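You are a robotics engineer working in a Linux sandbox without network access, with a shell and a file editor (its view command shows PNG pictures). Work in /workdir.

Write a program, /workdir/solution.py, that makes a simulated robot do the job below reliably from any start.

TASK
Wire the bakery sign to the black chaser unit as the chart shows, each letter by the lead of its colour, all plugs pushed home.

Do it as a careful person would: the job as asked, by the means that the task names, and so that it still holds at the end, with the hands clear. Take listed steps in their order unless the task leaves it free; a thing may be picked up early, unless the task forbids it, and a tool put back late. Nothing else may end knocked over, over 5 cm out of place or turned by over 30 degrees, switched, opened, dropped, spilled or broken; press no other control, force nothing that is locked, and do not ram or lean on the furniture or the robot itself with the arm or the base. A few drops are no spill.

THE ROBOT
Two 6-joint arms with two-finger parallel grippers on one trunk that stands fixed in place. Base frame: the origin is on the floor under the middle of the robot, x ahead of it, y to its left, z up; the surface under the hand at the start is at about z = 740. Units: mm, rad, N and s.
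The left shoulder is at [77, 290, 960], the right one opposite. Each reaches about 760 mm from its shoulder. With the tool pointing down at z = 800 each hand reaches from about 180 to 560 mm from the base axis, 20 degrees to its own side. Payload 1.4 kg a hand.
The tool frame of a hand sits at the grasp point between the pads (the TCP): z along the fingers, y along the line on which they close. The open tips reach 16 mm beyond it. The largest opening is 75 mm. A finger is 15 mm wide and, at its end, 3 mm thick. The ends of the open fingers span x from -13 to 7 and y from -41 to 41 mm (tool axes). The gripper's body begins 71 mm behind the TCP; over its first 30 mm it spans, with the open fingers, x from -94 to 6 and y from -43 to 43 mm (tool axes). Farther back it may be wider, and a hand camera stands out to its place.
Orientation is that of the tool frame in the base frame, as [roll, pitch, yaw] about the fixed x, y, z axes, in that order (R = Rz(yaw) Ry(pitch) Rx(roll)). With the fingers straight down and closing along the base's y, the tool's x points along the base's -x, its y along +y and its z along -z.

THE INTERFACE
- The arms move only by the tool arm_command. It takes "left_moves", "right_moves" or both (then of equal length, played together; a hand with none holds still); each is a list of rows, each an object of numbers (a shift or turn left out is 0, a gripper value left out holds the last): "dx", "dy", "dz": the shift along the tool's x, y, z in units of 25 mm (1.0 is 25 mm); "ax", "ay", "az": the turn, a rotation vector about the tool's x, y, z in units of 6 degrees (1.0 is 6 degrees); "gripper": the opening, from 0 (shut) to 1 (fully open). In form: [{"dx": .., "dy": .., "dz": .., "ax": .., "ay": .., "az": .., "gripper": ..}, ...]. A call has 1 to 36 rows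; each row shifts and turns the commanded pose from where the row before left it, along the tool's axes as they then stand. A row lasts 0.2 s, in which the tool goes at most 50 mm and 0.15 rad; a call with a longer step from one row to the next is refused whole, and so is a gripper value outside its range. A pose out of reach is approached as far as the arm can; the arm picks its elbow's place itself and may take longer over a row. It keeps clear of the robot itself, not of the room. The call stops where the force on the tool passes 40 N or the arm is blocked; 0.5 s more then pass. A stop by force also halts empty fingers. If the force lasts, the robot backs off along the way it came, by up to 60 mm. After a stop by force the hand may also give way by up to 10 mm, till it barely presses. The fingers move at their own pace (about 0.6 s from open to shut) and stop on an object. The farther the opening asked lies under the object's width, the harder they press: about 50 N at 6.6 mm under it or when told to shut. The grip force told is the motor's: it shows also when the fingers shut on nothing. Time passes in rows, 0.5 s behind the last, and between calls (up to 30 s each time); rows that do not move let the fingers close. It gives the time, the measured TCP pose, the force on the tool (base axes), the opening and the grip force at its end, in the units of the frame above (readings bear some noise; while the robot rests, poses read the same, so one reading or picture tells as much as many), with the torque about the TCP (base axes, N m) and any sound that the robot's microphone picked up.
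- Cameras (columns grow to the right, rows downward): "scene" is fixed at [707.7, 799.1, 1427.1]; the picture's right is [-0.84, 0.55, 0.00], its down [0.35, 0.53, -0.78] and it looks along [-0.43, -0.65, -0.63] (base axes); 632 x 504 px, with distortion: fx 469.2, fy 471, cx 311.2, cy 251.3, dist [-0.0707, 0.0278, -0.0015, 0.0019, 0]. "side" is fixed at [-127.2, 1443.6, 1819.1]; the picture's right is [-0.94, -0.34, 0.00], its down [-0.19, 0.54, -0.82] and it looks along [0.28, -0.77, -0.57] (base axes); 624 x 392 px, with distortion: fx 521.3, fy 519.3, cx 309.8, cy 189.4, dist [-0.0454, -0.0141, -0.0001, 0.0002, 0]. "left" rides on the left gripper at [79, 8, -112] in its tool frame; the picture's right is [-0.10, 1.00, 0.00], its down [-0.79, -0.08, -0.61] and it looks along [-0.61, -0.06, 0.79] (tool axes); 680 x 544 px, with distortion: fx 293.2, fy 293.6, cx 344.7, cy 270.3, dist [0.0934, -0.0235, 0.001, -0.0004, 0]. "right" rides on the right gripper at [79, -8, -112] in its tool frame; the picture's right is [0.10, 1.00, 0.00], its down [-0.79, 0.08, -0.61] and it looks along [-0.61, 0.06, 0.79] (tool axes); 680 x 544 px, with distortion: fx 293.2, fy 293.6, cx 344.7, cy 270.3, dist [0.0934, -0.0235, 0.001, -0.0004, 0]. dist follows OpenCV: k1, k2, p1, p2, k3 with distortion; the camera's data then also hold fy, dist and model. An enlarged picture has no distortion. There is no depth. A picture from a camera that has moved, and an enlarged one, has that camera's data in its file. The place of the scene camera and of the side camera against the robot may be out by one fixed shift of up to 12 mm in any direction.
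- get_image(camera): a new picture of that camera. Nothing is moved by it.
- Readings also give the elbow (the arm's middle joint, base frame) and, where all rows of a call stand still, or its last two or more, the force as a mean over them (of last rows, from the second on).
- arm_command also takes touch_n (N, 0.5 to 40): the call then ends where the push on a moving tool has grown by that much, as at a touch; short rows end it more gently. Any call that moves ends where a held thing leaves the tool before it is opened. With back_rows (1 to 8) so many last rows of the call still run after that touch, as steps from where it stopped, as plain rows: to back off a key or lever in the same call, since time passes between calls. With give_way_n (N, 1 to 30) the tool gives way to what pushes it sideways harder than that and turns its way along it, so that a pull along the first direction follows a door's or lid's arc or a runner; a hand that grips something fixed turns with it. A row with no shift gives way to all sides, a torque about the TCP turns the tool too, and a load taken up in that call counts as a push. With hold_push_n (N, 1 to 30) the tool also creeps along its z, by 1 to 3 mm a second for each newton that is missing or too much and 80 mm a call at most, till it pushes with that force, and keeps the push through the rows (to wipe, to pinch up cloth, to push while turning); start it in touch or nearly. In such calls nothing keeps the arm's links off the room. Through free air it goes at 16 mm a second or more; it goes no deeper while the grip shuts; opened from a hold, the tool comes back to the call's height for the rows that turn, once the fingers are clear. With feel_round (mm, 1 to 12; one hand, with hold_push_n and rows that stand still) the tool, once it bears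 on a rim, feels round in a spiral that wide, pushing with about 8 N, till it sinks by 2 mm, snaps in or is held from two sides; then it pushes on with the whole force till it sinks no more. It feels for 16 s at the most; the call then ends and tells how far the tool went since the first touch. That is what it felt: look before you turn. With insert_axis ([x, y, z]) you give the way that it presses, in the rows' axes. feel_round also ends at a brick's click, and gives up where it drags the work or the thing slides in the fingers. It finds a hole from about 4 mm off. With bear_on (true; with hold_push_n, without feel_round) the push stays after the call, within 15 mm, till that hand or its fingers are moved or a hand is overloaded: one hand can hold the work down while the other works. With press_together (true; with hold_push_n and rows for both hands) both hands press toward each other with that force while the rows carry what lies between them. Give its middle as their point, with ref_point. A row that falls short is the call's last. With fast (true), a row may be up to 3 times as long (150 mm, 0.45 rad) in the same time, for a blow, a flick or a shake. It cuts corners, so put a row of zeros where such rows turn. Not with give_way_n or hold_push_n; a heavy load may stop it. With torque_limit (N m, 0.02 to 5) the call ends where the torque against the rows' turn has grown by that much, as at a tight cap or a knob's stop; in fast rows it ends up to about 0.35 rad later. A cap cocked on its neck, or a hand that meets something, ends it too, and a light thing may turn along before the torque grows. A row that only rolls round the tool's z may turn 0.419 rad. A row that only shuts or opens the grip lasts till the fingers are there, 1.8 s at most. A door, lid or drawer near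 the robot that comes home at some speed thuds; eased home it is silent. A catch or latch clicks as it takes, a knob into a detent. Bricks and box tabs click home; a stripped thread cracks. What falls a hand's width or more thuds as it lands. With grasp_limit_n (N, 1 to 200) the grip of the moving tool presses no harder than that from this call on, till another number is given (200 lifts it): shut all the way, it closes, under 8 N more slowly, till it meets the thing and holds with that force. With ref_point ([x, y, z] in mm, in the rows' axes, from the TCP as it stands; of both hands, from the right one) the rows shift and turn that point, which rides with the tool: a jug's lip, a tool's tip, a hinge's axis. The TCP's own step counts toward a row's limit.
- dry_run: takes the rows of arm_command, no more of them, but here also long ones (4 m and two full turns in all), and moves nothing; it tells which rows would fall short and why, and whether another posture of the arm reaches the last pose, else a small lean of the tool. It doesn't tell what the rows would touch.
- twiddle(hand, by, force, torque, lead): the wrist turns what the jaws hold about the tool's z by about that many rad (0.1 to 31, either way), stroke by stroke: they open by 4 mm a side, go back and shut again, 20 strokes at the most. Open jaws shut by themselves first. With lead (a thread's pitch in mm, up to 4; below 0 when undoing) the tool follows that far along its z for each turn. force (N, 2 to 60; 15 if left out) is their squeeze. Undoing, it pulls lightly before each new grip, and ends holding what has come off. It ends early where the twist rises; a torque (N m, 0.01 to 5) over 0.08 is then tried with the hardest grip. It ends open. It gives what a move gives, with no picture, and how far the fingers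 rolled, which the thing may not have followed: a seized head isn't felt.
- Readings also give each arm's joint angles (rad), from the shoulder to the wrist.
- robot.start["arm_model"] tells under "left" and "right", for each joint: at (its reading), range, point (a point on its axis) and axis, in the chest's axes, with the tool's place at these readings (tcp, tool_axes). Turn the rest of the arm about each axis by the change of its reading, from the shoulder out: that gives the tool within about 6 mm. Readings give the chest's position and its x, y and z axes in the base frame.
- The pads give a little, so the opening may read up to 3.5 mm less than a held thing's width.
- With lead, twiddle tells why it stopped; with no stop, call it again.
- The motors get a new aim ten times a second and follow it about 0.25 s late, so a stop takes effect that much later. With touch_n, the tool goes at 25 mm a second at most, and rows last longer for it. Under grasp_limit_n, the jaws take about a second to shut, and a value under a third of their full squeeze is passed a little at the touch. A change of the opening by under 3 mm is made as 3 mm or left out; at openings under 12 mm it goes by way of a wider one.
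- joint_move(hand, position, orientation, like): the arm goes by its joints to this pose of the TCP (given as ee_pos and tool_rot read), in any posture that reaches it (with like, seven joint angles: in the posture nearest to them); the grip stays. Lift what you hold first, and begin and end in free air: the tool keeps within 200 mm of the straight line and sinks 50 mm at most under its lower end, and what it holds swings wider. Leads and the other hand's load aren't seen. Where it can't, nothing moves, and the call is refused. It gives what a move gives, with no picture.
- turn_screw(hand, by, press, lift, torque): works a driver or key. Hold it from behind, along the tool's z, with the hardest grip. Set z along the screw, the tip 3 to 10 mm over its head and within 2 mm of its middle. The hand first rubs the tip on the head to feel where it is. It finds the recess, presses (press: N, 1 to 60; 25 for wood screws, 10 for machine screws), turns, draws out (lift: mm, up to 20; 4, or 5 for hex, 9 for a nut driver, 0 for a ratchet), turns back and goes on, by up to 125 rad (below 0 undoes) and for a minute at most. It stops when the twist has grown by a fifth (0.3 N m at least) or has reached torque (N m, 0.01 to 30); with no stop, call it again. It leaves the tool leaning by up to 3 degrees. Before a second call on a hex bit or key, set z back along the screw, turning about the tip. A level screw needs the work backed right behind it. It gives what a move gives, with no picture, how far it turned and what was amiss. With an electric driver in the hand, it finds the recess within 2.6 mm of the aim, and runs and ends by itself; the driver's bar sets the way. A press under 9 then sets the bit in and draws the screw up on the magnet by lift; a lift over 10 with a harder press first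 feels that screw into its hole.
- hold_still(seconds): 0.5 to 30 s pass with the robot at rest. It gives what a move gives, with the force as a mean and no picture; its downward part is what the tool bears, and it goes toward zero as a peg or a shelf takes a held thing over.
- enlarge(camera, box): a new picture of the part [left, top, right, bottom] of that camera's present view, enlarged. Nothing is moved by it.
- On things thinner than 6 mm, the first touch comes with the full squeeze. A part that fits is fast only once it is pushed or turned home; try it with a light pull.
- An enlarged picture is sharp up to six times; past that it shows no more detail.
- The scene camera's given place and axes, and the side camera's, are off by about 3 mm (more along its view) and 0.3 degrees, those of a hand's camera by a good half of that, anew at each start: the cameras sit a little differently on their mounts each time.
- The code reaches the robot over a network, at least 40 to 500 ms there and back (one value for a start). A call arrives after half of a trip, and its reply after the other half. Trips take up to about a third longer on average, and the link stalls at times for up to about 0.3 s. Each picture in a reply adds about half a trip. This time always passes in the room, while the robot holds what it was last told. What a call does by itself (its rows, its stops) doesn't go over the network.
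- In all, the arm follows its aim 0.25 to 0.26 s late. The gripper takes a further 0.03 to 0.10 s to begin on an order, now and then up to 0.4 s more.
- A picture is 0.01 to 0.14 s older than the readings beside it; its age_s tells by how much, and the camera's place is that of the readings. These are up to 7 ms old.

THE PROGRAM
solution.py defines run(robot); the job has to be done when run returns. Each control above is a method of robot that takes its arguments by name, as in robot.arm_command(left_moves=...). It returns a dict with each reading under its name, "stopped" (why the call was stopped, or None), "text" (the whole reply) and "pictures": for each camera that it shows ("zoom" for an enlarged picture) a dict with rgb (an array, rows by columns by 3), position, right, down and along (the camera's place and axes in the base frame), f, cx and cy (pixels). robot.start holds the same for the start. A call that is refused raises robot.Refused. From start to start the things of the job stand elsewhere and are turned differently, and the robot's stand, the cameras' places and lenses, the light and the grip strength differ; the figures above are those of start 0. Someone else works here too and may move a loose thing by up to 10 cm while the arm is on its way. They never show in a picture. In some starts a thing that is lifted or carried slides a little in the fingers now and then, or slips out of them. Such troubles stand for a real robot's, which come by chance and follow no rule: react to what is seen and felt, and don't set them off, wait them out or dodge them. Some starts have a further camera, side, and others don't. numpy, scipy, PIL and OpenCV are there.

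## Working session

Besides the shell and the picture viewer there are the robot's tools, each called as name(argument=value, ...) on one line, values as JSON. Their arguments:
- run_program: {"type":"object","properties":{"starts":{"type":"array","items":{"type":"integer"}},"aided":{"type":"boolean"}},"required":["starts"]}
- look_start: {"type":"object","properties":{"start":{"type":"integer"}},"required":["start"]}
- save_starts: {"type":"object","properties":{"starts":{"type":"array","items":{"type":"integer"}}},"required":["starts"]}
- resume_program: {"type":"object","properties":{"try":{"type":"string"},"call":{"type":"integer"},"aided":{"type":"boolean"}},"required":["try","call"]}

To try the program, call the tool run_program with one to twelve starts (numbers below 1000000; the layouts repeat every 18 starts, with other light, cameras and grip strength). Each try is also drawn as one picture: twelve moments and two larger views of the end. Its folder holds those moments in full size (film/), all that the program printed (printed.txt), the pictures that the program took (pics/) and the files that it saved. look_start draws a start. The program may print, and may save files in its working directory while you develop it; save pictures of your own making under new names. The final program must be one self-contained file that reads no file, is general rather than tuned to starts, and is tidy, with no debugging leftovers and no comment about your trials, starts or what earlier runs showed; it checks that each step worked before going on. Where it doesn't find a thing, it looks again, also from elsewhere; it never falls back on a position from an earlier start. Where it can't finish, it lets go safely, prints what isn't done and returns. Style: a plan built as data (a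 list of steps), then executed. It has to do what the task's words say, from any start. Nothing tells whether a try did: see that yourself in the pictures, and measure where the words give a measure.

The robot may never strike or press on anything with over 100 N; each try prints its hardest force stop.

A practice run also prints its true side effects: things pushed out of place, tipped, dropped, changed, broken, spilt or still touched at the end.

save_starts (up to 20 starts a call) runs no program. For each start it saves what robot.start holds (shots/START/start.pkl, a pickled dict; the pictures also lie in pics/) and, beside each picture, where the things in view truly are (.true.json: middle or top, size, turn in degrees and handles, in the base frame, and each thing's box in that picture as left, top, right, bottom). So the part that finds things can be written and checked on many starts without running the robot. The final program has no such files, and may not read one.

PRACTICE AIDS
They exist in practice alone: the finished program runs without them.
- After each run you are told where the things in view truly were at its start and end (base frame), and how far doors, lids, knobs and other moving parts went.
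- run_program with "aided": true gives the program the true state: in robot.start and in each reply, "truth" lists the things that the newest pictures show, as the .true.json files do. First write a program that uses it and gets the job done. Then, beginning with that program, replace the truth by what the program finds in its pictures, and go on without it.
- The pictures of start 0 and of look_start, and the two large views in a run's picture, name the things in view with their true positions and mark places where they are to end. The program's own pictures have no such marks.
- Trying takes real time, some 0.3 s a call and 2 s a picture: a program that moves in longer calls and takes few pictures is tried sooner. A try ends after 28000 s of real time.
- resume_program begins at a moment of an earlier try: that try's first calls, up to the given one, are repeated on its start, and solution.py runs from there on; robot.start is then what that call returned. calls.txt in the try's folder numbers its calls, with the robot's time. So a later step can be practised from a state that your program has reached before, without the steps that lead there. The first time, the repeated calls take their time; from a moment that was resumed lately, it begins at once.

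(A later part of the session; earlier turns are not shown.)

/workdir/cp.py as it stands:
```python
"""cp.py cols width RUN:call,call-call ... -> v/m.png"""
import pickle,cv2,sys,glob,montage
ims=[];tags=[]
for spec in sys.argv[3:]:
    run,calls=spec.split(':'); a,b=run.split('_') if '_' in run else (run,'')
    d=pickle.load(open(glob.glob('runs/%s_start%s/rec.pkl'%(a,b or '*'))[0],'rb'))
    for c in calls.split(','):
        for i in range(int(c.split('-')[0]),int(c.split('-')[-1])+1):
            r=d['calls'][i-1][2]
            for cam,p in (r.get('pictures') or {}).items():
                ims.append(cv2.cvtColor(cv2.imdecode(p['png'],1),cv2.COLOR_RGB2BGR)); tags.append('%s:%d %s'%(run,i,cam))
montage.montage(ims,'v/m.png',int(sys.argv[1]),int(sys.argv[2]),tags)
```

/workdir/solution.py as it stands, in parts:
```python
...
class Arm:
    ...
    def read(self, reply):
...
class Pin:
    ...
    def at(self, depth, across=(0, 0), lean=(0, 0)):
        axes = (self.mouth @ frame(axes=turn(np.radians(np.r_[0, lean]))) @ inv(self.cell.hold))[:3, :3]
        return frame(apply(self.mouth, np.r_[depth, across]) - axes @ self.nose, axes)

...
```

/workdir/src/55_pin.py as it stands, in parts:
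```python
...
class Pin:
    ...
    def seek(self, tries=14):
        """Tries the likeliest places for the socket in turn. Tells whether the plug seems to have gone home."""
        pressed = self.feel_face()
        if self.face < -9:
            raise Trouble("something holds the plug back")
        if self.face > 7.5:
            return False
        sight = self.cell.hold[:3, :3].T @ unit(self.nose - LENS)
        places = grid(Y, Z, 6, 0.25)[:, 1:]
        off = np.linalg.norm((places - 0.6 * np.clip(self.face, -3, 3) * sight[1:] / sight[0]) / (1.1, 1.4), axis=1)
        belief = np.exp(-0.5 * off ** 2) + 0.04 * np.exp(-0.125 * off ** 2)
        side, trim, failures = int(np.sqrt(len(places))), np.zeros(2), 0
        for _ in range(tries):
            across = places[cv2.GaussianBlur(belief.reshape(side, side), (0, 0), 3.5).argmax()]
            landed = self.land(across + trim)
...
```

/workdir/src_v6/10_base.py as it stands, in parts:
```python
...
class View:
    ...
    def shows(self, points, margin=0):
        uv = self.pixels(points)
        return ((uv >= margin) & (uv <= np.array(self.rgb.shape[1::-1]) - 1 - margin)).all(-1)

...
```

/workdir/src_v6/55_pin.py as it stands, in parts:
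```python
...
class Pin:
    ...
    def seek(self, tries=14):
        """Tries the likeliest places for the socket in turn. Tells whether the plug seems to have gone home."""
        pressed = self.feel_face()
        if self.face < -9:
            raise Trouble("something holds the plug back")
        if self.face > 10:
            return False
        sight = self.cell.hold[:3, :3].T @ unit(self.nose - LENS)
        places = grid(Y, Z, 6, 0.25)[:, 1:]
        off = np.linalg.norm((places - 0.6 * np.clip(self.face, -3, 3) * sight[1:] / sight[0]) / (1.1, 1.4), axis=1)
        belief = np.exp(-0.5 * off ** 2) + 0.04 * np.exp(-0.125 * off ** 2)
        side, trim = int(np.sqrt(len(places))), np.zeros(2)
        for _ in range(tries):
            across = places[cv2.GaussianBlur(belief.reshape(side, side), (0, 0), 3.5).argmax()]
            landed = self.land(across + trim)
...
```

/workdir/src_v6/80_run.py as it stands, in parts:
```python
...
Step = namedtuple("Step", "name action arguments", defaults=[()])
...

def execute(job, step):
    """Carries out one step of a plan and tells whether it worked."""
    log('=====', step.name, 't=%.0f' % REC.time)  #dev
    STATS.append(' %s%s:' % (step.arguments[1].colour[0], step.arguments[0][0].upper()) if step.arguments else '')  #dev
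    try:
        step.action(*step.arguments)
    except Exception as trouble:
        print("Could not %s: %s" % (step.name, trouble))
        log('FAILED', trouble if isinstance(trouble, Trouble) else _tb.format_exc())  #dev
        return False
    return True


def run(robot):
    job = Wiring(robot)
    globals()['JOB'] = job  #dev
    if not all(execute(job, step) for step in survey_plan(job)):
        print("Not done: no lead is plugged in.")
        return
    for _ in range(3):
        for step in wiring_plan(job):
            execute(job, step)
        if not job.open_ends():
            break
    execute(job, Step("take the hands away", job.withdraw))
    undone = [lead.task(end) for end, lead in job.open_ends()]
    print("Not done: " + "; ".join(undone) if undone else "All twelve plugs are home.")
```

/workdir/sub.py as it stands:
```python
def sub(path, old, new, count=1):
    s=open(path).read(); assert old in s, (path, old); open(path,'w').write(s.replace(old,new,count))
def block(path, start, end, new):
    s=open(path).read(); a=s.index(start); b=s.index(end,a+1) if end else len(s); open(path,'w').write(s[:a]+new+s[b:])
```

```bash
cd /workdir && cat src/20_marks.py src/45_chart.py
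```

```text
# ---------------------------------------------------------------- the marks on the chaser and the sign

def blobs(mask, places):
    """The middle, area, width and height of each patch of a mask on a plane."""
    count, _, stats, middles = cv2.connectedComponentsWithStats(mask.astype(np.uint8))
    origin = places[0, 0]
    across, down = places[0, 1] - origin, places[1, 0] - origin
    step = np.linalg.norm(across)
    return [(origin + across * middles[i, 0] + down * middles[i, 1],
             stats[i, 4] * step ** 2, stats[i, 2] * step, stats[i, 3] * step) for i in range(1, count)]


def find_digits(view, rig, reach):
    step = 0.4 if reach < 50 else 0.6
    image, places = view.flat(apply(rig, DIGITS.mean(0)), rig[:3, 1], rig[:3, 0], 115 + reach, 14 + reach, step)
    grey = image.min(2)
    ground = cv2.morphologyEx(grey, cv2.MORPH_OPEN, disc(4.5 / step))
    peak = cv2.dilate(grey, disc(5 / step))
    mask = (grey > (ground + peak) / 2) & (peak - ground > 60) & (ground < 0.65 * peak)
    return [b for b in blobs(mask, places) if 50 < b[1] < 220 and 7 < b[2] < 24 and 12 < b[3] < 30]


def find_ring(view, place, rig, reach):
    step = 0.15
    image, places = view.flat(place, rig[:3, 1], rig[:3, 0], reach + 5, reach + 5, step)
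    k = int(5 / step)
    radius = np.hypot(*np.mgrid[-k:k + 1, -k:k + 1]) * step
    ring = np.exp(-((radius - 3.6) / 0.45) ** 2).astype(np.float32)
    band = ((radius > 2.4) & (radius < 5)).astype(np.float32)
    match = cv2.matchTemplate(image.mean(2), ring, cv2.TM_CCOEFF_NORMED, mask=band)
    match = np.nan_to_num(match, posinf=0, neginf=0)
    i, j = np.unravel_index(match.argmax(), match.shape)
    inside = 0 < i < len(match) - 1 and 0 < j < len(match) - 1
    return places[i + k, j + k] if inside and 0.55 < match[i, j] <= 1 else None


def find_holes(view, rig, reach):
    step = 0.4
    image, places = view.flat(apply(rig, SIGN_SOCKETS.mean(0)), rig[:3, 1], Z, 215 + reach, 10 + reach, step)
    grey = cv2.GaussianBlur(image.mean(2), (0, 0), 1)
    ground = cv2.morphologyEx(grey, cv2.MORPH_CLOSE, disc(6 / step))
    deepest = cv2.erode(grey, disc(4 / step))
    mask = (grey < (ground + deepest) / 2) & (deepest < 0.72 * ground)
    return [b for b in blobs(mask, places)
            if 15 < b[1] < 50 and 4 < b[2] < 11 and 4 < b[3] < 11 and b[1] > 0.55 * b[2] * b[3]]


def pair_up(found, row, reach):
    """Which patches answer to which marks of a row that may lie up to reach off."""
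    best, best_score = [], -1
    places = np.array([b[0] for b in found])
    for place in places:
        for anchor in row:
            shift = place - anchor
            if np.linalg.norm(shift) > reach:
                continue
            gaps = np.linalg.norm(places[None] - (row + shift)[:, None], axis=2)
            allowed = 3 + (0.2 if reach > 50 else 0.1) * np.linalg.norm(row - anchor, axis=1)
            pairs = [(k, found[gaps[k].argmin()]) for k in range(len(row)) if gaps[k].min() < min(allowed[k], 18)]
            score = len(pairs) - 0.9 * np.linalg.norm(shift) / reach
            if score > best_score:
                best, best_score = pairs, score
    return best


def find_marks(view, rig, reach):
    """The marks that a view shows, as {index in MARKS: pixel}."""
    places, fine, seen = apply(rig, MARKS), reach < 10, {}
    for k, blob in pair_up(find_digits(view, rig, reach), places[:6], reach):
        if not fine or abs(blob[1] / DIGIT_AREAS[k] - 1) < 0.15:
            seen[k] = blob[0]
    for k, blob in pair_up(find_holes(view, rig, reach), places[12:], reach):
        seen[12 + k] = blob[0]
    for k in range(6, 12):
        if fine and view.shows(places[k], 10):
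            ring = find_ring(view, places[k], rig, 3)
            if ring is not None:
                seen[k] = ring
    return {k: view.pixels(place) for k, place in seen.items() if view.shows(place, 4)}


def find_rig(view, guess):
    """The rig's rough pose from the chaser's six digits, or None."""
    pairs = pair_up(find_digits(view, guess, 170), apply(guess, DIGITS), 190)
    if len(pairs) < 6:
        return None
    places = np.array([blob[0] for _, blob in pairs])
    along = places[0] - places[-1]
    if np.abs(np.cross(places - places.mean(0), unit(along))).max() > 3:
        return None
    axes = turn(Z * np.radians(heading(along) - 90))
    return frame(places.mean(0) - axes @ DIGITS.mean(0), axes)


def mark_misses(view, pose, rig, marks):
    """How far the marks lie from where a camera pose puts them, and how that changes with a motion of the camera."""
    places = apply(rig, MARKS[list(marks)])
    at = view.pixels(places, pose)
    steps = np.diag([1e-4] * 3 + [1e-2] * 3)
    slopes = [(view.pixels(places, about(pose[:3, 3], s[:3], s[3:]) @ pose) - at).ravel() / s.max() for s in steps]
    return (np.array(list(marks.values())) - at).ravel(), np.array(slopes).T


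def fit_camera(view, start, rig, marks, spread):
    """The camera pose near start that fits the marks, and the marks that agree with it."""
    if not marks:
        return start, marks
    motion, pose = np.zeros(6), start
    for scale in (30, 10, 3, 1, 0.5, 0.5, 0.5):
        miss, slopes = mark_misses(view, pose, rig, marks)
        far = np.repeat(np.linalg.norm(miss.reshape(-1, 2), axis=1), 2)
        weight = 1 / (1 + (far / scale) ** 2) / 0.25 ** 2
        normal = slopes.T @ (slopes * weight[:, None]) + np.diag(spread ** -2.0)
        motion += np.linalg.solve(normal, slopes.T @ (weight * miss) - motion / spread ** 2)
        pose = about(start[:3, 3], motion[:3], motion[3:]) @ start
    return pose, {k: uv for (k, uv), miss in zip(marks.items(), far[::2]) if miss < 1.2}



# ---------------------------------------------------------------- the chart

# The chart leans behind the sign. Its own frame has x toward its right and y toward its foot.
CHART = frame([445, 0, 175], np.array([-Y, unit([-0.5, 0, -0.866]), unit([0.866, 0, -0.5])]).T)
CHART_LETTERS = np.array([[65 * (k - 2.5), -82, 0] for k in range(6)], float)
CHART_OUTPUTS = np.array([[41.5 * (k - 2.5), 92, 0] for k in range(6)], float)
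LETTERS = "BAKERY"
ENDS = ("chaser", "sign")


class Lead(namedtuple("Lead", "letter colour output")):
    """A line of the chart: the letter and the chaser's output that it joins, both counted from the left."""

    def socket(self, end):
        return CHASER_SOCKETS[self.output] if end == "chaser" else SIGN_SOCKETS[self.letter]

    def task(self, end):
        socket = "output %d" % (self.output + 1) if end == "chaser" else "letter " + LETTERS[self.letter]
        return "plug the %s lead into %s" % (self.colour, socket)


def chart_leads(view, rig):
    """The leads that the chart calls for, or None if it can't be read."""
    chart = rig @ CHART

    def drawn(image=None):
        return view.flat(chart[:3, 3], chart[:3, 0], chart[:3, 1], 280, 190, 1.0, image)

    def row(mask, usual):
        signs = [b for b in blobs(mask, places) if 60 < b[1] < 1100 and 8 < b[2] < 40 and 16 < b[3] < 55]
        return np.array([blob[0] for _, blob in pair_up(signs, apply(chart, usual), 70)])

    image, places = drawn()
    grey = image.min(2)
    ground, peak = cv2.morphologyEx(grey, cv2.MORPH_OPEN, disc(7)), cv2.dilate(grey, disc(7))
    masks = {colour: drawn(tint(view, colour))[0] > 0.4 for colour in HUES}
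    letters = row(masks["red"], CHART_LETTERS)
    outputs = row((grey > (ground + peak) / 2) & (ground < 0.65 * peak), CHART_OUTPUTS)
    if len(letters) < 6 or len(outputs) < 6:
        log('chart rows', len(letters), len(outputs))  #dev
        return None
    down = (places - letters.mean(0)) @ chart[:3, 1] / ((outputs.mean(0) - letters.mean(0)) @ chart[:3, 1])
    leads = []
    for colour, mask in masks.items():
        ends = []
        for marks, low, high in ((letters, 0.17, 0.27), (outputs, 0.72, 0.82)):
            points = places[mask & (down > low) & (down < high)]
            near = np.abs((marks[:, None] - points) @ chart[:3, 0]) < 14
            ends.append(int(near.sum(1).argmax()) if near.sum() > 20 else None)
        leads.append(Lead(ends[0], colour, ends[1]))
    # The white line does not stand out from the paper: it joins what the others leave free.
    letters = set(range(6)) - {lead.letter for lead in leads}
    outputs = set(range(6)) - {lead.output for lead in leads}
    if len(letters) > 1 or len(outputs) > 1:
        log('chart lines', leads)  #dev
        return None
    return sorted(leads + [Lead(letters.pop(), "white", outputs.pop())])
```

```bash
cd /workdir && cat > ed.py <<'E'
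from sub import sub
import re
s=open('src/80_run.py').read()
s=s.replace('def execute(job, step):','def execute(step):').replace('execute(job, step)','execute(step)').replace('execute(job, Step(','execute(Step(')
open('src/80_run.py','w').write(s)
s=open('dev.py').read().replace('execute(job, step)','execute(step)'); open('dev.py','w').write(s)
s=open('src/10_base.py').read()
s='''"""Wires the bakery sign to the chaser as the chart shows.

The hand cameras find the chaser and the sign, which together are called the rig, and learn from its marks how far
each arm is off its readings. The chart is read, and a plan of one step a plug is built and carried out: the plug is
found by its colour, taken, felt into its socket and pushed until it snaps in. At the end every plug is looked at.
"""

'''+s
open('src/10_base.py','w').write(s)
E
python3 ed.py && tail -32 src/80_run.py && ./build.sh ew.py && cp solution.py sol046.py
```

```text
def wiring_plan(job):
    return [Step(lead.task(end), job.wire, (end, lead)) for end, lead in job.open_ends()] \
        + [Step("check the plugs", job.inspect)]


def execute(step):
    """Carries out one step of a plan and tells whether it worked."""
    log('=====', step.name, 't=%.0f' % REC.time)  #dev
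    STATS.append(' %s%s:' % (step.arguments[1].colour[0], step.arguments[0][0].upper()) if step.arguments else '')  #dev
    try:
        step.action(*step.arguments)
    except Exception as trouble:
        print("Could not %s: %s" % (step.name, trouble))
        log('FAILED', trouble if isinstance(trouble, Trouble) else _tb.format_exc())  #dev
        return False
    return True


def run(robot):
    job = Wiring(robot)
    globals()['JOB'] = job  #dev
    if not all(execute(step) for step in survey_plan(job)):
        print("Not done: no lead is plugged in.")
        return
    for _ in range(3):
        for step in wiring_plan(job):
            execute(step)
        if not job.open_ends():
            break
    execute(Step("take the hands away", job.withdraw))
    undone = [lead.task(end) for end, lead in job.open_ends()]
    print("Not done: " + "; ".join(undone) if undone else "All twelve plugs are home.")
```

run_program(starts=[307,308,310,311,312,314])

```text
start 307: the program ran to its end; ended at 976 s after 562 calls; force stops 0; side effects: none; picture: runs/046_start307/film.png
truly, at the start (base frame, mm): green jumper lead middle [434.0, -312.0, 743.0]; green barrel plug middle [281.0, -315.0, 746.0], turned -89.0 degrees; green barrel plug middle [588.0, -309.0, 746.0], turned -89.0 degrees; red jumper lead middle [513.0, 418.0, 743.0]; red barrel plug middle [360.0, 414.0, 746.0], turned -89.0 degrees; red barrel plug middle [666.0, 427.0, 746.0], turned -87.0 degrees; yellow jumper lead middle [433.0, -362.0, 743.0]; yellow barrel plug middle [280.0, -350.0, 746.0], turned -94.0 degrees; yellow barrel plug middle [586.0, -372.0, 746.0], turned -94.0 degrees; blue jumper lead middle [427.0, 333.0, 743.0]; blue barrel plug middle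 [274.0, 332.0, 746.0], turned -89.0 degrees; blue barrel plug middle [581.0, 335.0, 746.0], turned -89.0 degrees; white jumper lead middle [404.0, 398.0, 743.0]; white barrel plug middle [252.0, 420.0, 746.0], turned -98.0 degrees; white barrel plug middle [555.0, 378.0, 746.0], turned -98.0 degrees; orange jumper lead middle [458.0, -244.0, 743.0]
truly, at the end (base frame, mm): green jumper lead middle [378.0, 204.0, 777.0]; green barrel plug middle [332.0, 139.0, 788.0], turned -30.0 degrees; green barrel plug middle [493.0, 245.0, 770.0], turned 178.0 degrees; red jumper lead middle [392.0, 103.0, 783.0]; red barrel plug middle [332.0, 99.0, 788.0], turned -157.0 degrees; red barrel plug middle [493.0, 163.0, 770.0], turned 177.0 degrees; yellow jumper lead middle [389.0, 97.0, 779.0]; yellow barrel plug middle [332.0, 60.0, 789.0], turned -20.0 degrees; yellow barrel plug middle [493.0, 81.0, 770.0], turned -90.0 degrees; blue jumper lead middle [399.0, 40.0, 783.0]; blue barrel plug middle [332.0, 21.0, 788.0], turned -135.0 degrees; blue barrel plug middle [493.0, -1.0, 770.0], turned -90.0 degrees; white jumper lead middle [390.0, -40.0, 775.0]; white barrel plug middle [332.0, -20.0, 788.0], turned -141.0 degrees; white barrel plug middle [493.0, -83.0, 770.0], turned -91.0 degrees; orange jumper lead middle [392.0, -96.0, 779.0]
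All twelve plugs are home.
 yC:.17 yS:.16 bC:.17 bS:.................19 wC:.17 wS:.13 rC:.17 rS:.13 gC:.13 gS:.13 oC:.21 oS:.16

start 308: the program ran to its end; ended at 1082 s after 556 calls; force stops 0; side effects: none; picture: runs/046_start308/film.png
truly, at the start (base frame, mm): green jumper lead middle [597.0, -190.0, 743.0]; green barrel plug middle [444.0, -186.0, 746.0], turned -92.0 degrees; green barrel plug middle [751.0, -194.0, 746.0], turned -92.0 degrees; red jumper lead middle [534.0, 500.0, 743.0]; red barrel plug middle [381.0, 493.0, 746.0], turned -87.0 degrees; red barrel plug middle [687.0, 509.0, 746.0], turned -85.0 degrees; yellow jumper lead middle [485.0, -293.0, 743.0]; yellow barrel plug middle [333.0, -273.0, 746.0], turned -97.0 degrees; yellow barrel plug middle [637.0, -311.0, 746.0], turned -97.0 degrees; blue jumper lead middle [572.0, 391.0, 743.0]; blue barrel plug middle [421.0, 362.0, 746.0], turned -79.0 degrees; blue barrel plug middle [722.0, 421.0, 746.0], turned -79.0 degrees; white jumper lead middle [450.0, 461.0, 743.0]; white barrel plug middle [305.0, 412.0, 746.0], turned -75.0 degrees; white barrel plug middle [583.0, 534.0, 747.0], turned -55.0 degrees; orange jumper lead middle [484.0, -207.0, 743.0]
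truly, at the end (base frame, mm): green jumper lead middle [443.0, 221.0, 787.0]; green barrel plug middle [381.0, 190.0, 788.0], turned -138.0 degrees; green barrel plug middle [543.0, 295.0, 770.0], turned -153.0 degrees; red jumper lead middle [445.0, 155.0, 788.0]; red barrel plug middle [381.0, 150.0, 788.0], turned -115.0 degrees; red barrel plug middle [543.0, 213.0, 770.0], turned 132.0 degrees; yellow jumper lead middle [434.0, 151.0, 787.0]; yellow barrel plug middle [382.0, 110.0, 788.0], turned -37.0 degrees; yellow barrel plug middle [543.0, 131.0, 770.0], turned 144.0 degrees; blue jumper lead middle [440.0, 77.0, 777.0]; blue barrel plug middle [381.0, 70.0, 788.0], turned -124.0 degrees; blue barrel plug middle [543.0, 49.0, 770.0], turned -90.0 degrees; white jumper lead middle [442.0, 13.0, 775.0]; white barrel plug middle [381.0, 30.0, 788.0], turned -129.0 degrees; white barrel plug middle [543.0, -33.0, 770.0], turned -90.0 degrees; orange jumper lead middle [441.0, -48.0, 780.0]
All twelve plugs are home.
 yC:.17 yS:.16 bC:..17 bS:.19 wC:.21 wS:...13 rC:.13 rS:..16 gC:s...21 gS:.16 oC:......17 oS:.19

start 310: the program ran to its end; ended at 1010 s after 566 calls; force stops 0; side effects: none; picture: runs/046_start310/film.png
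truly, at the start (base frame, mm): green jumper lead middle [456.0, -256.0, 743.0]; green barrel plug middle [305.0, -241.0, 746.0], turned -89.0 degrees; green barrel plug middle [597.0, -309.0, 753.0], turned -121.0 degrees; red jumper lead middle [551.0, 431.0, 743.0]; red barrel plug middle [400.0, 404.0, 746.0], turned -80.0 degrees; red barrel plug middle [701.0, 461.0, 746.0], turned -79.0 degrees; yellow jumper lead middle [476.0, -326.0, 743.0]; yellow barrel plug middle [323.0, -326.0, 746.0], turned -90.0 degrees; yellow barrel plug middle [629.0, -324.0, 746.0], turned -90.0 degrees; blue jumper lead middle [552.0, 335.0, 743.0]; blue barrel plug middle [407.0, 287.0, 746.0], turned -71.0 degrees; blue barrel plug middle [697.0, 385.0, 746.0], turned -71.0 degrees; white jumper lead middle [452.0, 396.0, 743.0]; white barrel plug middle [299.0, 396.0, 746.0], turned -93.0 degrees; white barrel plug middle [605.0, 404.0, 746.0], turned -89.0 degrees; orange jumper lead middle [553.0, -220.0, 743.0]
truly, at the end (base frame, mm): green jumper lead middle [444.0, 220.0, 787.0]; green barrel plug middle [382.0, 190.0, 788.0], turned -139.0 degrees; green barrel plug middle [543.0, 295.0, 770.0], turned 174.0 degrees; red jumper lead middle [444.0, 154.0, 789.0]; red barrel plug middle [382.0, 150.0, 788.0], turned -131.0 degrees; red barrel plug middle [543.0, 213.0, 770.0], turned -96.0 degrees; yellow jumper lead middle [434.0, 151.0, 787.0]; yellow barrel plug middle [382.0, 110.0, 788.0], turned -36.0 degrees; yellow barrel plug middle [543.0, 131.0, 770.0], turned -169.0 degrees; blue jumper lead middle [440.0, 82.0, 784.0]; blue barrel plug middle [382.0, 70.0, 788.0], turned -125.0 degrees; blue barrel plug middle [543.0, 49.0, 769.0], turned -170.0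 degrees; white jumper lead middle [442.0, 13.0, 775.0]; white barrel plug middle [381.0, 30.0, 788.0], turned -131.0 degrees; white barrel plug middle [543.0, -33.0, 770.0], turned -90.0 degrees; orange jumper lead middle [443.0, -48.0, 781.0]
All twelve plugs are home.
 yC:.21 yS:.16 bC:.17 bS:....19 wC:.21 wS:.16 rC:.13 rS:.16 gC:s.13 gS:.16 oC:.17 oS:..13

start 311: the program ran to its end; ended at 956 s after 553 calls; force stops 0; side effects: none; picture: runs/046_start311/film.png
truly, at the start (base frame, mm): green jumper lead middle [460.0, -358.0, 743.0]; green barrel plug middle [307.0, -357.0, 746.0], turned -90.0 degrees; green barrel plug middle [613.0, -357.0, 746.0], turned -90.0 degrees; red jumper lead middle [482.0, 314.0, 744.0]; red barrel plug middle [344.0, 250.0, 746.0], turned -67.0 degrees; red barrel plug middle [621.0, 379.0, 746.0], turned -67.0 degrees; yellow jumper lead middle [428.0, -411.0, 743.0]; yellow barrel plug middle [275.0, -418.0, 746.0], turned -87.0 degrees; yellow barrel plug middle [581.0, -402.0, 746.0], turned -87.0 degrees; blue jumper lead middle [518.0, 285.0, 744.0]; blue barrel plug middle [366.0, 292.0, 747.0], turned -94.0 degrees; blue barrel plug middle [671.0, 285.0, 746.0], turned -89.0 degrees; white jumper lead middle [442.0, 307.0, 743.0]; white barrel plug middle [290.0, 317.0, 746.0], turned -94.0 degrees; white barrel plug middle [595.0, 304.0, 746.0], turned -89.0 degrees; orange jumper lead middle [408.0, -279.0, 743.0]
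truly, at the end (base frame, mm): green jumper lead middle [379.0, 153.0, 776.0]; green barrel plug middle [332.0, 90.0, 788.0], turned -34.0 degrees; green barrel plug middle [493.0, 195.0, 770.0], turned -168.0 degrees; red jumper lead middle [394.0, 53.0, 789.0]; red barrel plug middle [332.0, 50.0, 789.0], turned -148.0 degrees; red barrel plug middle [493.0, 113.0, 770.0], turned 12.0 degrees; yellow jumper lead middle [401.0, 29.0, 778.0]; yellow barrel plug middle [332.0, 10.0, 788.0], turned -41.0 degrees; yellow barrel plug middle [493.0, 31.0, 770.0], turned -90.0 degrees; blue jumper lead middle [391.0, -24.0, 773.0]; blue barrel plug middle [333.0, -30.0, 788.0], turned -154.0 degrees; blue barrel plug middle [493.0, -51.0, 770.0], turned -90.0 degrees; white jumper lead middle [388.0, -100.0, 776.0]; white barrel plug middle [332.0, -69.0, 788.0], turned -175.0 degrees; white barrel plug middle [493.0, -133.0, 770.0], turned -90.0 degrees; orange jumper lead middle [391.0, -141.0, 786.0]
All twelve plugs are home.
 bC:.13 bS:.13 yC:.13 yS:.....19 wC:.....21 wS:...16 rC:.17 rS:.16 gC:.17 gS:.13 oC:.21 oS:.19

start 312: the program ran to its end; ended at 1012 s after 547 calls; force stops 0; side effects: none; picture: runs/046_start312/film.png
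truly, at the start (base frame, mm): green jumper lead middle [457.0, -201.0, 745.0]; green barrel plug middle [305.0, -192.0, 746.0], turned -99.0 degrees; green barrel plug middle [610.0, -197.0, 746.0], turned -88.0 degrees; red jumper lead middle [438.0, 374.0, 743.0]; red barrel plug middle [287.0, 352.0, 746.0], turned -82.0 degrees; red barrel plug middle [590.0, 398.0, 746.0], turned -81.0 degrees; yellow jumper lead middle [472.0, -305.0, 743.0]; yellow barrel plug middle [318.0, -311.0, 746.0], turned -88.0 degrees; yellow barrel plug middle [625.0, -299.0, 746.0], turned -88.0 degrees; blue jumper lead middle [365.0, 387.0, 743.0]; blue barrel plug middle [212.0, 374.0, 746.0], turned -86.0 degrees; blue barrel plug middle [518.0, 396.0, 746.0], turned -92.0 degrees; white jumper lead middle [408.0, 436.0, 743.0]; white barrel plug middle [254.0, 433.0, 746.0], turned -88.0 degrees; white barrel plug middle [561.0, 441.0, 746.0], turned -88.0 degrees; orange jumper lead middle [397.0, -192.0, 743.0]
truly, at the end (base frame, mm): green jumper lead middle [323.0, 258.0, 784.0]; green barrel plug middle [282.0, 189.0, 788.0], turned -23.0 degrees; green barrel plug middle [443.0, 295.0, 771.0], turned -90.0 degrees; red jumper lead middle [339.0, 154.0, 790.0]; red barrel plug middle [282.0, 151.0, 788.0], turned -170.0 degrees; red barrel plug middle [442.0, 213.0, 770.0], turned -147.0 degrees; yellow jumper lead middle [330.0, 152.0, 786.0]; yellow barrel plug middle [282.0, 110.0, 788.0], turned -11.0 degrees; yellow barrel plug middle [443.0, 131.0, 770.0], turned -90.0 degrees; blue jumper lead middle [340.0, 74.0, 774.0]; blue barrel plug middle [283.0, 71.0, 788.0], turned -166.0 degrees; blue barrel plug middle [443.0, 49.0, 770.0], turned -90.0 degrees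; white jumper lead middle [326.0, -30.0, 786.0]; white barrel plug middle [282.0, 30.0, 788.0], turned -83.0 degrees; white barrel plug middle [443.0, -33.0, 770.0], turned 18.0 degrees; orange jumper lead middle [340.0, -41.0, 785.0]
plug the white lead into output 5: the plug does not turn in the fingers
All twelve plugs are home.
 yC:.21 yS:...19 bC:.17 bS:.13 wC:T..17 wS:..16 rC:....17 rS:.13 gC:.21 gS:.19 oC:..17 oS:.16

start 314: the program ran to its end; ended at 903 s after 522 calls; force stops 0; side effects: none; picture: runs/046_start314/film.png
truly, at the start (base frame, mm): green jumper lead middle [505.0, -318.0, 743.0]; green barrel plug middle [354.0, -290.0, 747.0], turned -100.0 degrees; green barrel plug middle [655.0, -345.0, 746.0], turned -100.0 degrees; red jumper lead middle [500.0, 301.0, 745.0]; red barrel plug middle [355.0, 343.0, 748.0], turned -114.0 degrees; red barrel plug middle [653.0, 291.0, 746.0], turned -90.0 degrees; yellow jumper lead middle [397.0, -365.0, 743.0]; yellow barrel plug middle [244.0, -357.0, 746.0], turned -93.0 degrees; yellow barrel plug middle [550.0, -373.0, 746.0], turned -93.0 degrees; blue jumper lead middle [421.0, 302.0, 744.0]; blue barrel plug middle [268.0, 299.0, 746.0], turned -87.0 degrees; blue barrel plug middle [574.0, 298.0, 747.0], turned -94.0 degrees; white jumper lead middle [392.0, 299.0, 745.0]; white barrel plug middle [249.0, 247.0, 746.0], turned -72.0 degrees; white barrel plug middle [538.0, 346.0, 746.0], turned -78.0 degrees; orange jumper lead middle [411.0, -301.0, 743.0]
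truly, at the end (base frame, mm): green jumper lead middle [378.0, 150.0, 776.0]; green barrel plug middle [331.0, 89.0, 788.0], turned -34.0 degrees; green barrel plug middle [493.0, 195.0, 770.0], turned -90.0 degrees; red jumper lead middle [392.0, 56.0, 785.0]; red barrel plug middle [332.0, 50.0, 788.0], turned -131.0 degrees; red barrel plug middle [493.0, 113.0, 770.0], turned 75.0 degrees; yellow jumper lead middle [395.0, 36.0, 777.0]; yellow barrel plug middle [332.0, 10.0, 788.0], turned -26.0 degrees; yellow barrel plug middle [493.0, 31.0, 770.0], turned -90.0 degrees; blue jumper lead middle [387.0, -29.0, 778.0]; blue barrel plug middle [332.0, -29.0, 788.0], turned -138.0 degrees; blue barrel plug middle [492.0, -51.0, 769.0], turned -177.0 degrees; white jumper lead middle [392.0, -86.0, 775.0]; white barrel plug middle [332.0, -70.0, 788.0], turned -141.0 degrees; white barrel plug middle [493.0, -133.0, 770.0], turned -91.0 degrees; orange jumper lead middle [393.0, -143.0, 781.0]
plug the orange lead into letter Y: the right arm has no way to the socket
All twelve plugs are home.
 bC:.21 bS:.13 yC:.21 yS:.16 wC:.21 wS:.16 rC:.17 rS:.19 gC:...17 gS:.16 oC:.17 oS:T.16
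```

```bash
cd /workdir && for d in runs/046*; do echo -n "$(basename $d): snaps $(grep -c 'heard: snap' $d/log.txt) pops $(grep -c 'heard: pop' $d/log.txt) other: $(grep 'heard' $d/log.txt | grep -vc 'snap\|pop') | "; grep "standing .* orange" $d/log.txt | awk '{printf "%s %s out %s; ", $3,$8,$10}'; echo; done; awk '/=====.*blue.*letter/{f=1} /=====.*white.*output/{f=0} f' runs/046_start307/log.txt | cut -c1-150 | head -40; awk '/=====.*orange.*letter/{f=1} /check the plugs/{f=0} f' runs/046_start314/log.txt | cut -c1-170 | head -12; ls runs/046_start307 runs/046_start307/film | head -40
```

```text
046_start307: snaps 12 pops 0 other: 0 | chaser 1.00 out 0.1; sign 0.94 out -0.5; 
046_start308: snaps 12 pops 0 other: 0 | chaser 1.00 out -0.0; sign 0.99 out 0.1; 
046_start310: snaps 12 pops 0 other: 0 | chaser 1.00 out -0.1; sign 0.91 out -1.9; 
046_start311: snaps 12 pops 0 other: 0 | chaser 1.00 out 0.2; sign 0.94 out -1.0; 
046_start312: snaps 12 pops 0 other: 0 | chaser 0.99 out 0.5; sign 1.00 out -1.9; 
046_start314: snaps 12 pops 0 other: 0 | chaser 0.99 out -0.2; sign 1.00 out -1.4; 
 156 ===== plug the blue lead into letter E t=263
 159 survey right blue [('0.98', 'rig [  70.4 -226.2  -29.6] h -93')] None
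 159 take left Take(way=1, tilt=30, roll=0, back=4.6, opening=30, skew=0)
 162 close look 1.00 q 1.00 dip -2 rig [  72.4 -229.9  -29.3] h -93 moved [ 2.  -3.7  0.3]
 167 shut 12.60 (10.5, 14) off [-0.9 -1.5  1.5]
 170 in hand 0.68 c [-4.4  1.5 15.9] g -62.4 tip [-24.8   1.8  26.6] guess c [-3.7  0.  16.6] g -62.3
 172 insert left sign spin 0
 178 face: last 7.1 light 7.5 pressed 10.7 [6.8 2. ] [10.7  6.2  2.6] [-14.9   6.5  -0.9]
 181 peck [ 0.  -0.8] landed [3.6 1.1] gain 0.4 [11.1  5.7  3.2]
 185 peck [ 0.  -0.8] landed [2.3 1. ] gain 0.3 [11.   5.5  3.1]
 189 peck [ 0. -1.] landed [1.9 0.7] gain 0.4 [11.1  5.2  2.7]
 193 peck [-0.2 -1. ] landed [1.  0.5] gain 0.2 [10.9  5.1  2.4]
 196 peck [-0.2 -1.2] landed [0.8 0.5] gain 0.1 [10.9  4.7  2.3]
 199 peck [-0.2 -1.5] landed [0.6 0.3] gain 0.1 [10.8  4.8  2.4]
 202 peck [-0.2 -1.8] landed [ 0.4 -0. ] gain 0.1 [10.8  4.4  2.2]
 205 peck [-0.2 -2. ] landed [ 0.4 -0.4] gain -0.0 [10.7  4.4  2. ]
 208 peck [-0.2 -2.2] landed [-0.1 -0.7] gain -0.1 [10.7  4.1  1. ]
 211 peck [ 0.  -2.5] landed [ 0.1 -0.8] gain -0.3 [10.4  4.1  1.1]
 214 peck [ 0.  -2.8] landed [-0.1 -1. ] gain -0.4 [10.3  3.6  0.7]
 217 peck [ 0. -3.] landed [-0.3 -1.1] gain -0.8 [10.   3.3  0.7]
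 220 peck [ 0.2 -3. ] landed [-0.1 -1.4] gain -0.4 [10.3  3.3  0.5]
 223 peck [ 0.2 -3.2] landed [-0.3 -2.1] gain -0.7 [10.   3.1 -0.1]
 227 in hand 0.72 c [-5.4 -0.6 19.5] g -64.9 tip [-26.2  -0.7  29.3] guess c [-4.4  1.5 15.9] g -62.4
 229 insert left sign spin 0
 236 face: last 6.7 light 6.9 pressed 8.8 [-2.6 -0.3] [ 8.8 -7.2  1.5] [-13.4   4.4   1.1]
 239 peck [ 0. -1.] landed [-3.7  0.2] gain -0.2 [ 8.6 -2.8  1. ]
 242 peck [ 0. -1.] landed [-1.4  3.5] gain 0.2 [ 9.  -0.5  5.5]
 245 peck [ 0. -1.] landed [ 1.3 -0.9] gain 3.0 [11.8  2.5  0.8]
 246    shove 13: depth 5.5 [12.3  1.8 -0.4] 12.00
 247    shove 16: depth 7.7 [14.6  1.  -0.4] 12.00
 248    [heard: snap]
 248    shove 19: depth 9.3 [16.1  1.3 -0.4] 12.00
 446 ===== plug the orange lead into letter Y t=794
 448 survey right orange [('0.95', 'rig [  70.2 -216.   -29.6] h -97'), ('0.57', 'rig [  72.4 -110.8  -29.6] h -91'), ('0.50', 'rig [ 64.3 -56.6 -29.6] h -82')] None
 448 take right Take(way=1, tilt=18, roll=0, back=4.6, opening=30, skew=0)
 450 close look 1.00 q 0.99 dip -1 rig [  70.7 -215.4  -29.5] h -99 moved [0.5 0.6 0.2]
 455 shut 12.60 (10.5, 14) off [-0.4  0.7  0.3]
 458 in hand 0.85 c [-6.1  0.4 12.9] g -73.2 tip [-28.1   0.4  19.6] guess c [-8.4  0.  15.3] g -72.8
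 458 TROUBLE the right arm has no way to the socket
 464 survey right orange [('0.92', 'rig [  88.4 -218.6  -29.6] h -85'), ('0.59', 'rig [ 48.7 -43.7 -29.6] h 131')] None
 464 take right Take(way=1, tilt=22, roll=0, back=4.6, opening=30, skew=0)
 466 close look 1.00 q 0.96 dip -1 rig [  89.2 -217.9  -29.4] h -85 moved [0.8 0.6 0.2]
 470 shut 12.50 (10.5, 14) off [-2.4 -0.3  0.1]
 473 in hand 0.72 c [-8.6  0.9 16. ] g -69.2 tip [-30.1   0.9  24.2] guess c [-7.1  0.  15.5] g -69.0
runs/046_start307:
calls.txt
film
film.png
log.txt
pics
printed.txt
rec.pkl
solution.py

runs/046_start307/film:
00_0s.png
01_36s.png
02_76s.png
03_116s.png
04_164s.png
05_229s.png
06_321s.png
07_449s.png
08_617s.png
09_723s.png
10_845s.png
11_976s.png
```

```bash
cd /workdir && specs=""; for s in 307 308 310 311 312 314; do c=$(grep "standing .* orange" runs/046_start$s/log.txt | tail -2 | awk '{printf "%s,", $1}' | sed 's/,$//'); specs="$specs 046_$s:$c"; done; echo $specs; python3 cp.py 4 380 $specs
```

```text
046_307:545,561 046_308:535,555 046_310:536,565 046_311:536,552 046_312:529,546 046_314:505,521
```

View /workdir/v/m.png

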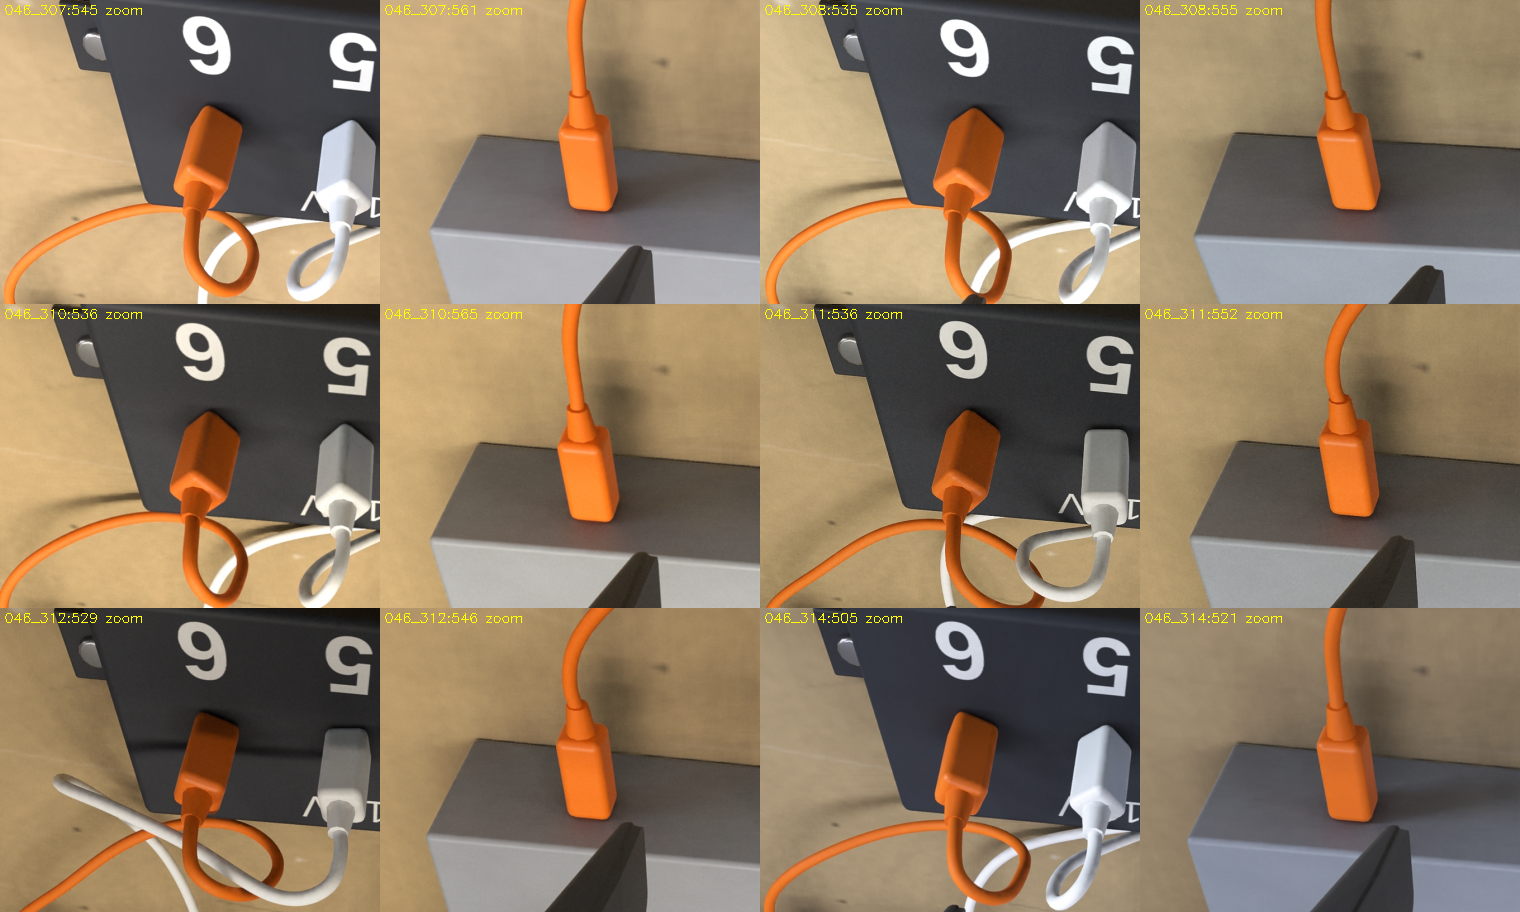

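```bash
cd /workdir && python3 - <<'E'
from sub import sub
sub('src/55_pin.py', "        if self.face > 7.5:\n", "        if self.face > 10:\n")
E
cp -r src src_v7 && ./build.sh && cp solution.py final1.py && md5sum solution.py && grep -cE "#dev|STATS|REC\b|_tb\b" solution.py; python3 -c "import solution; print(solution.run)"
```

```text
f3db00e6738cba2079851320a94c154e  solution.py
0
<function run at 0x7f484dc484a0>
```

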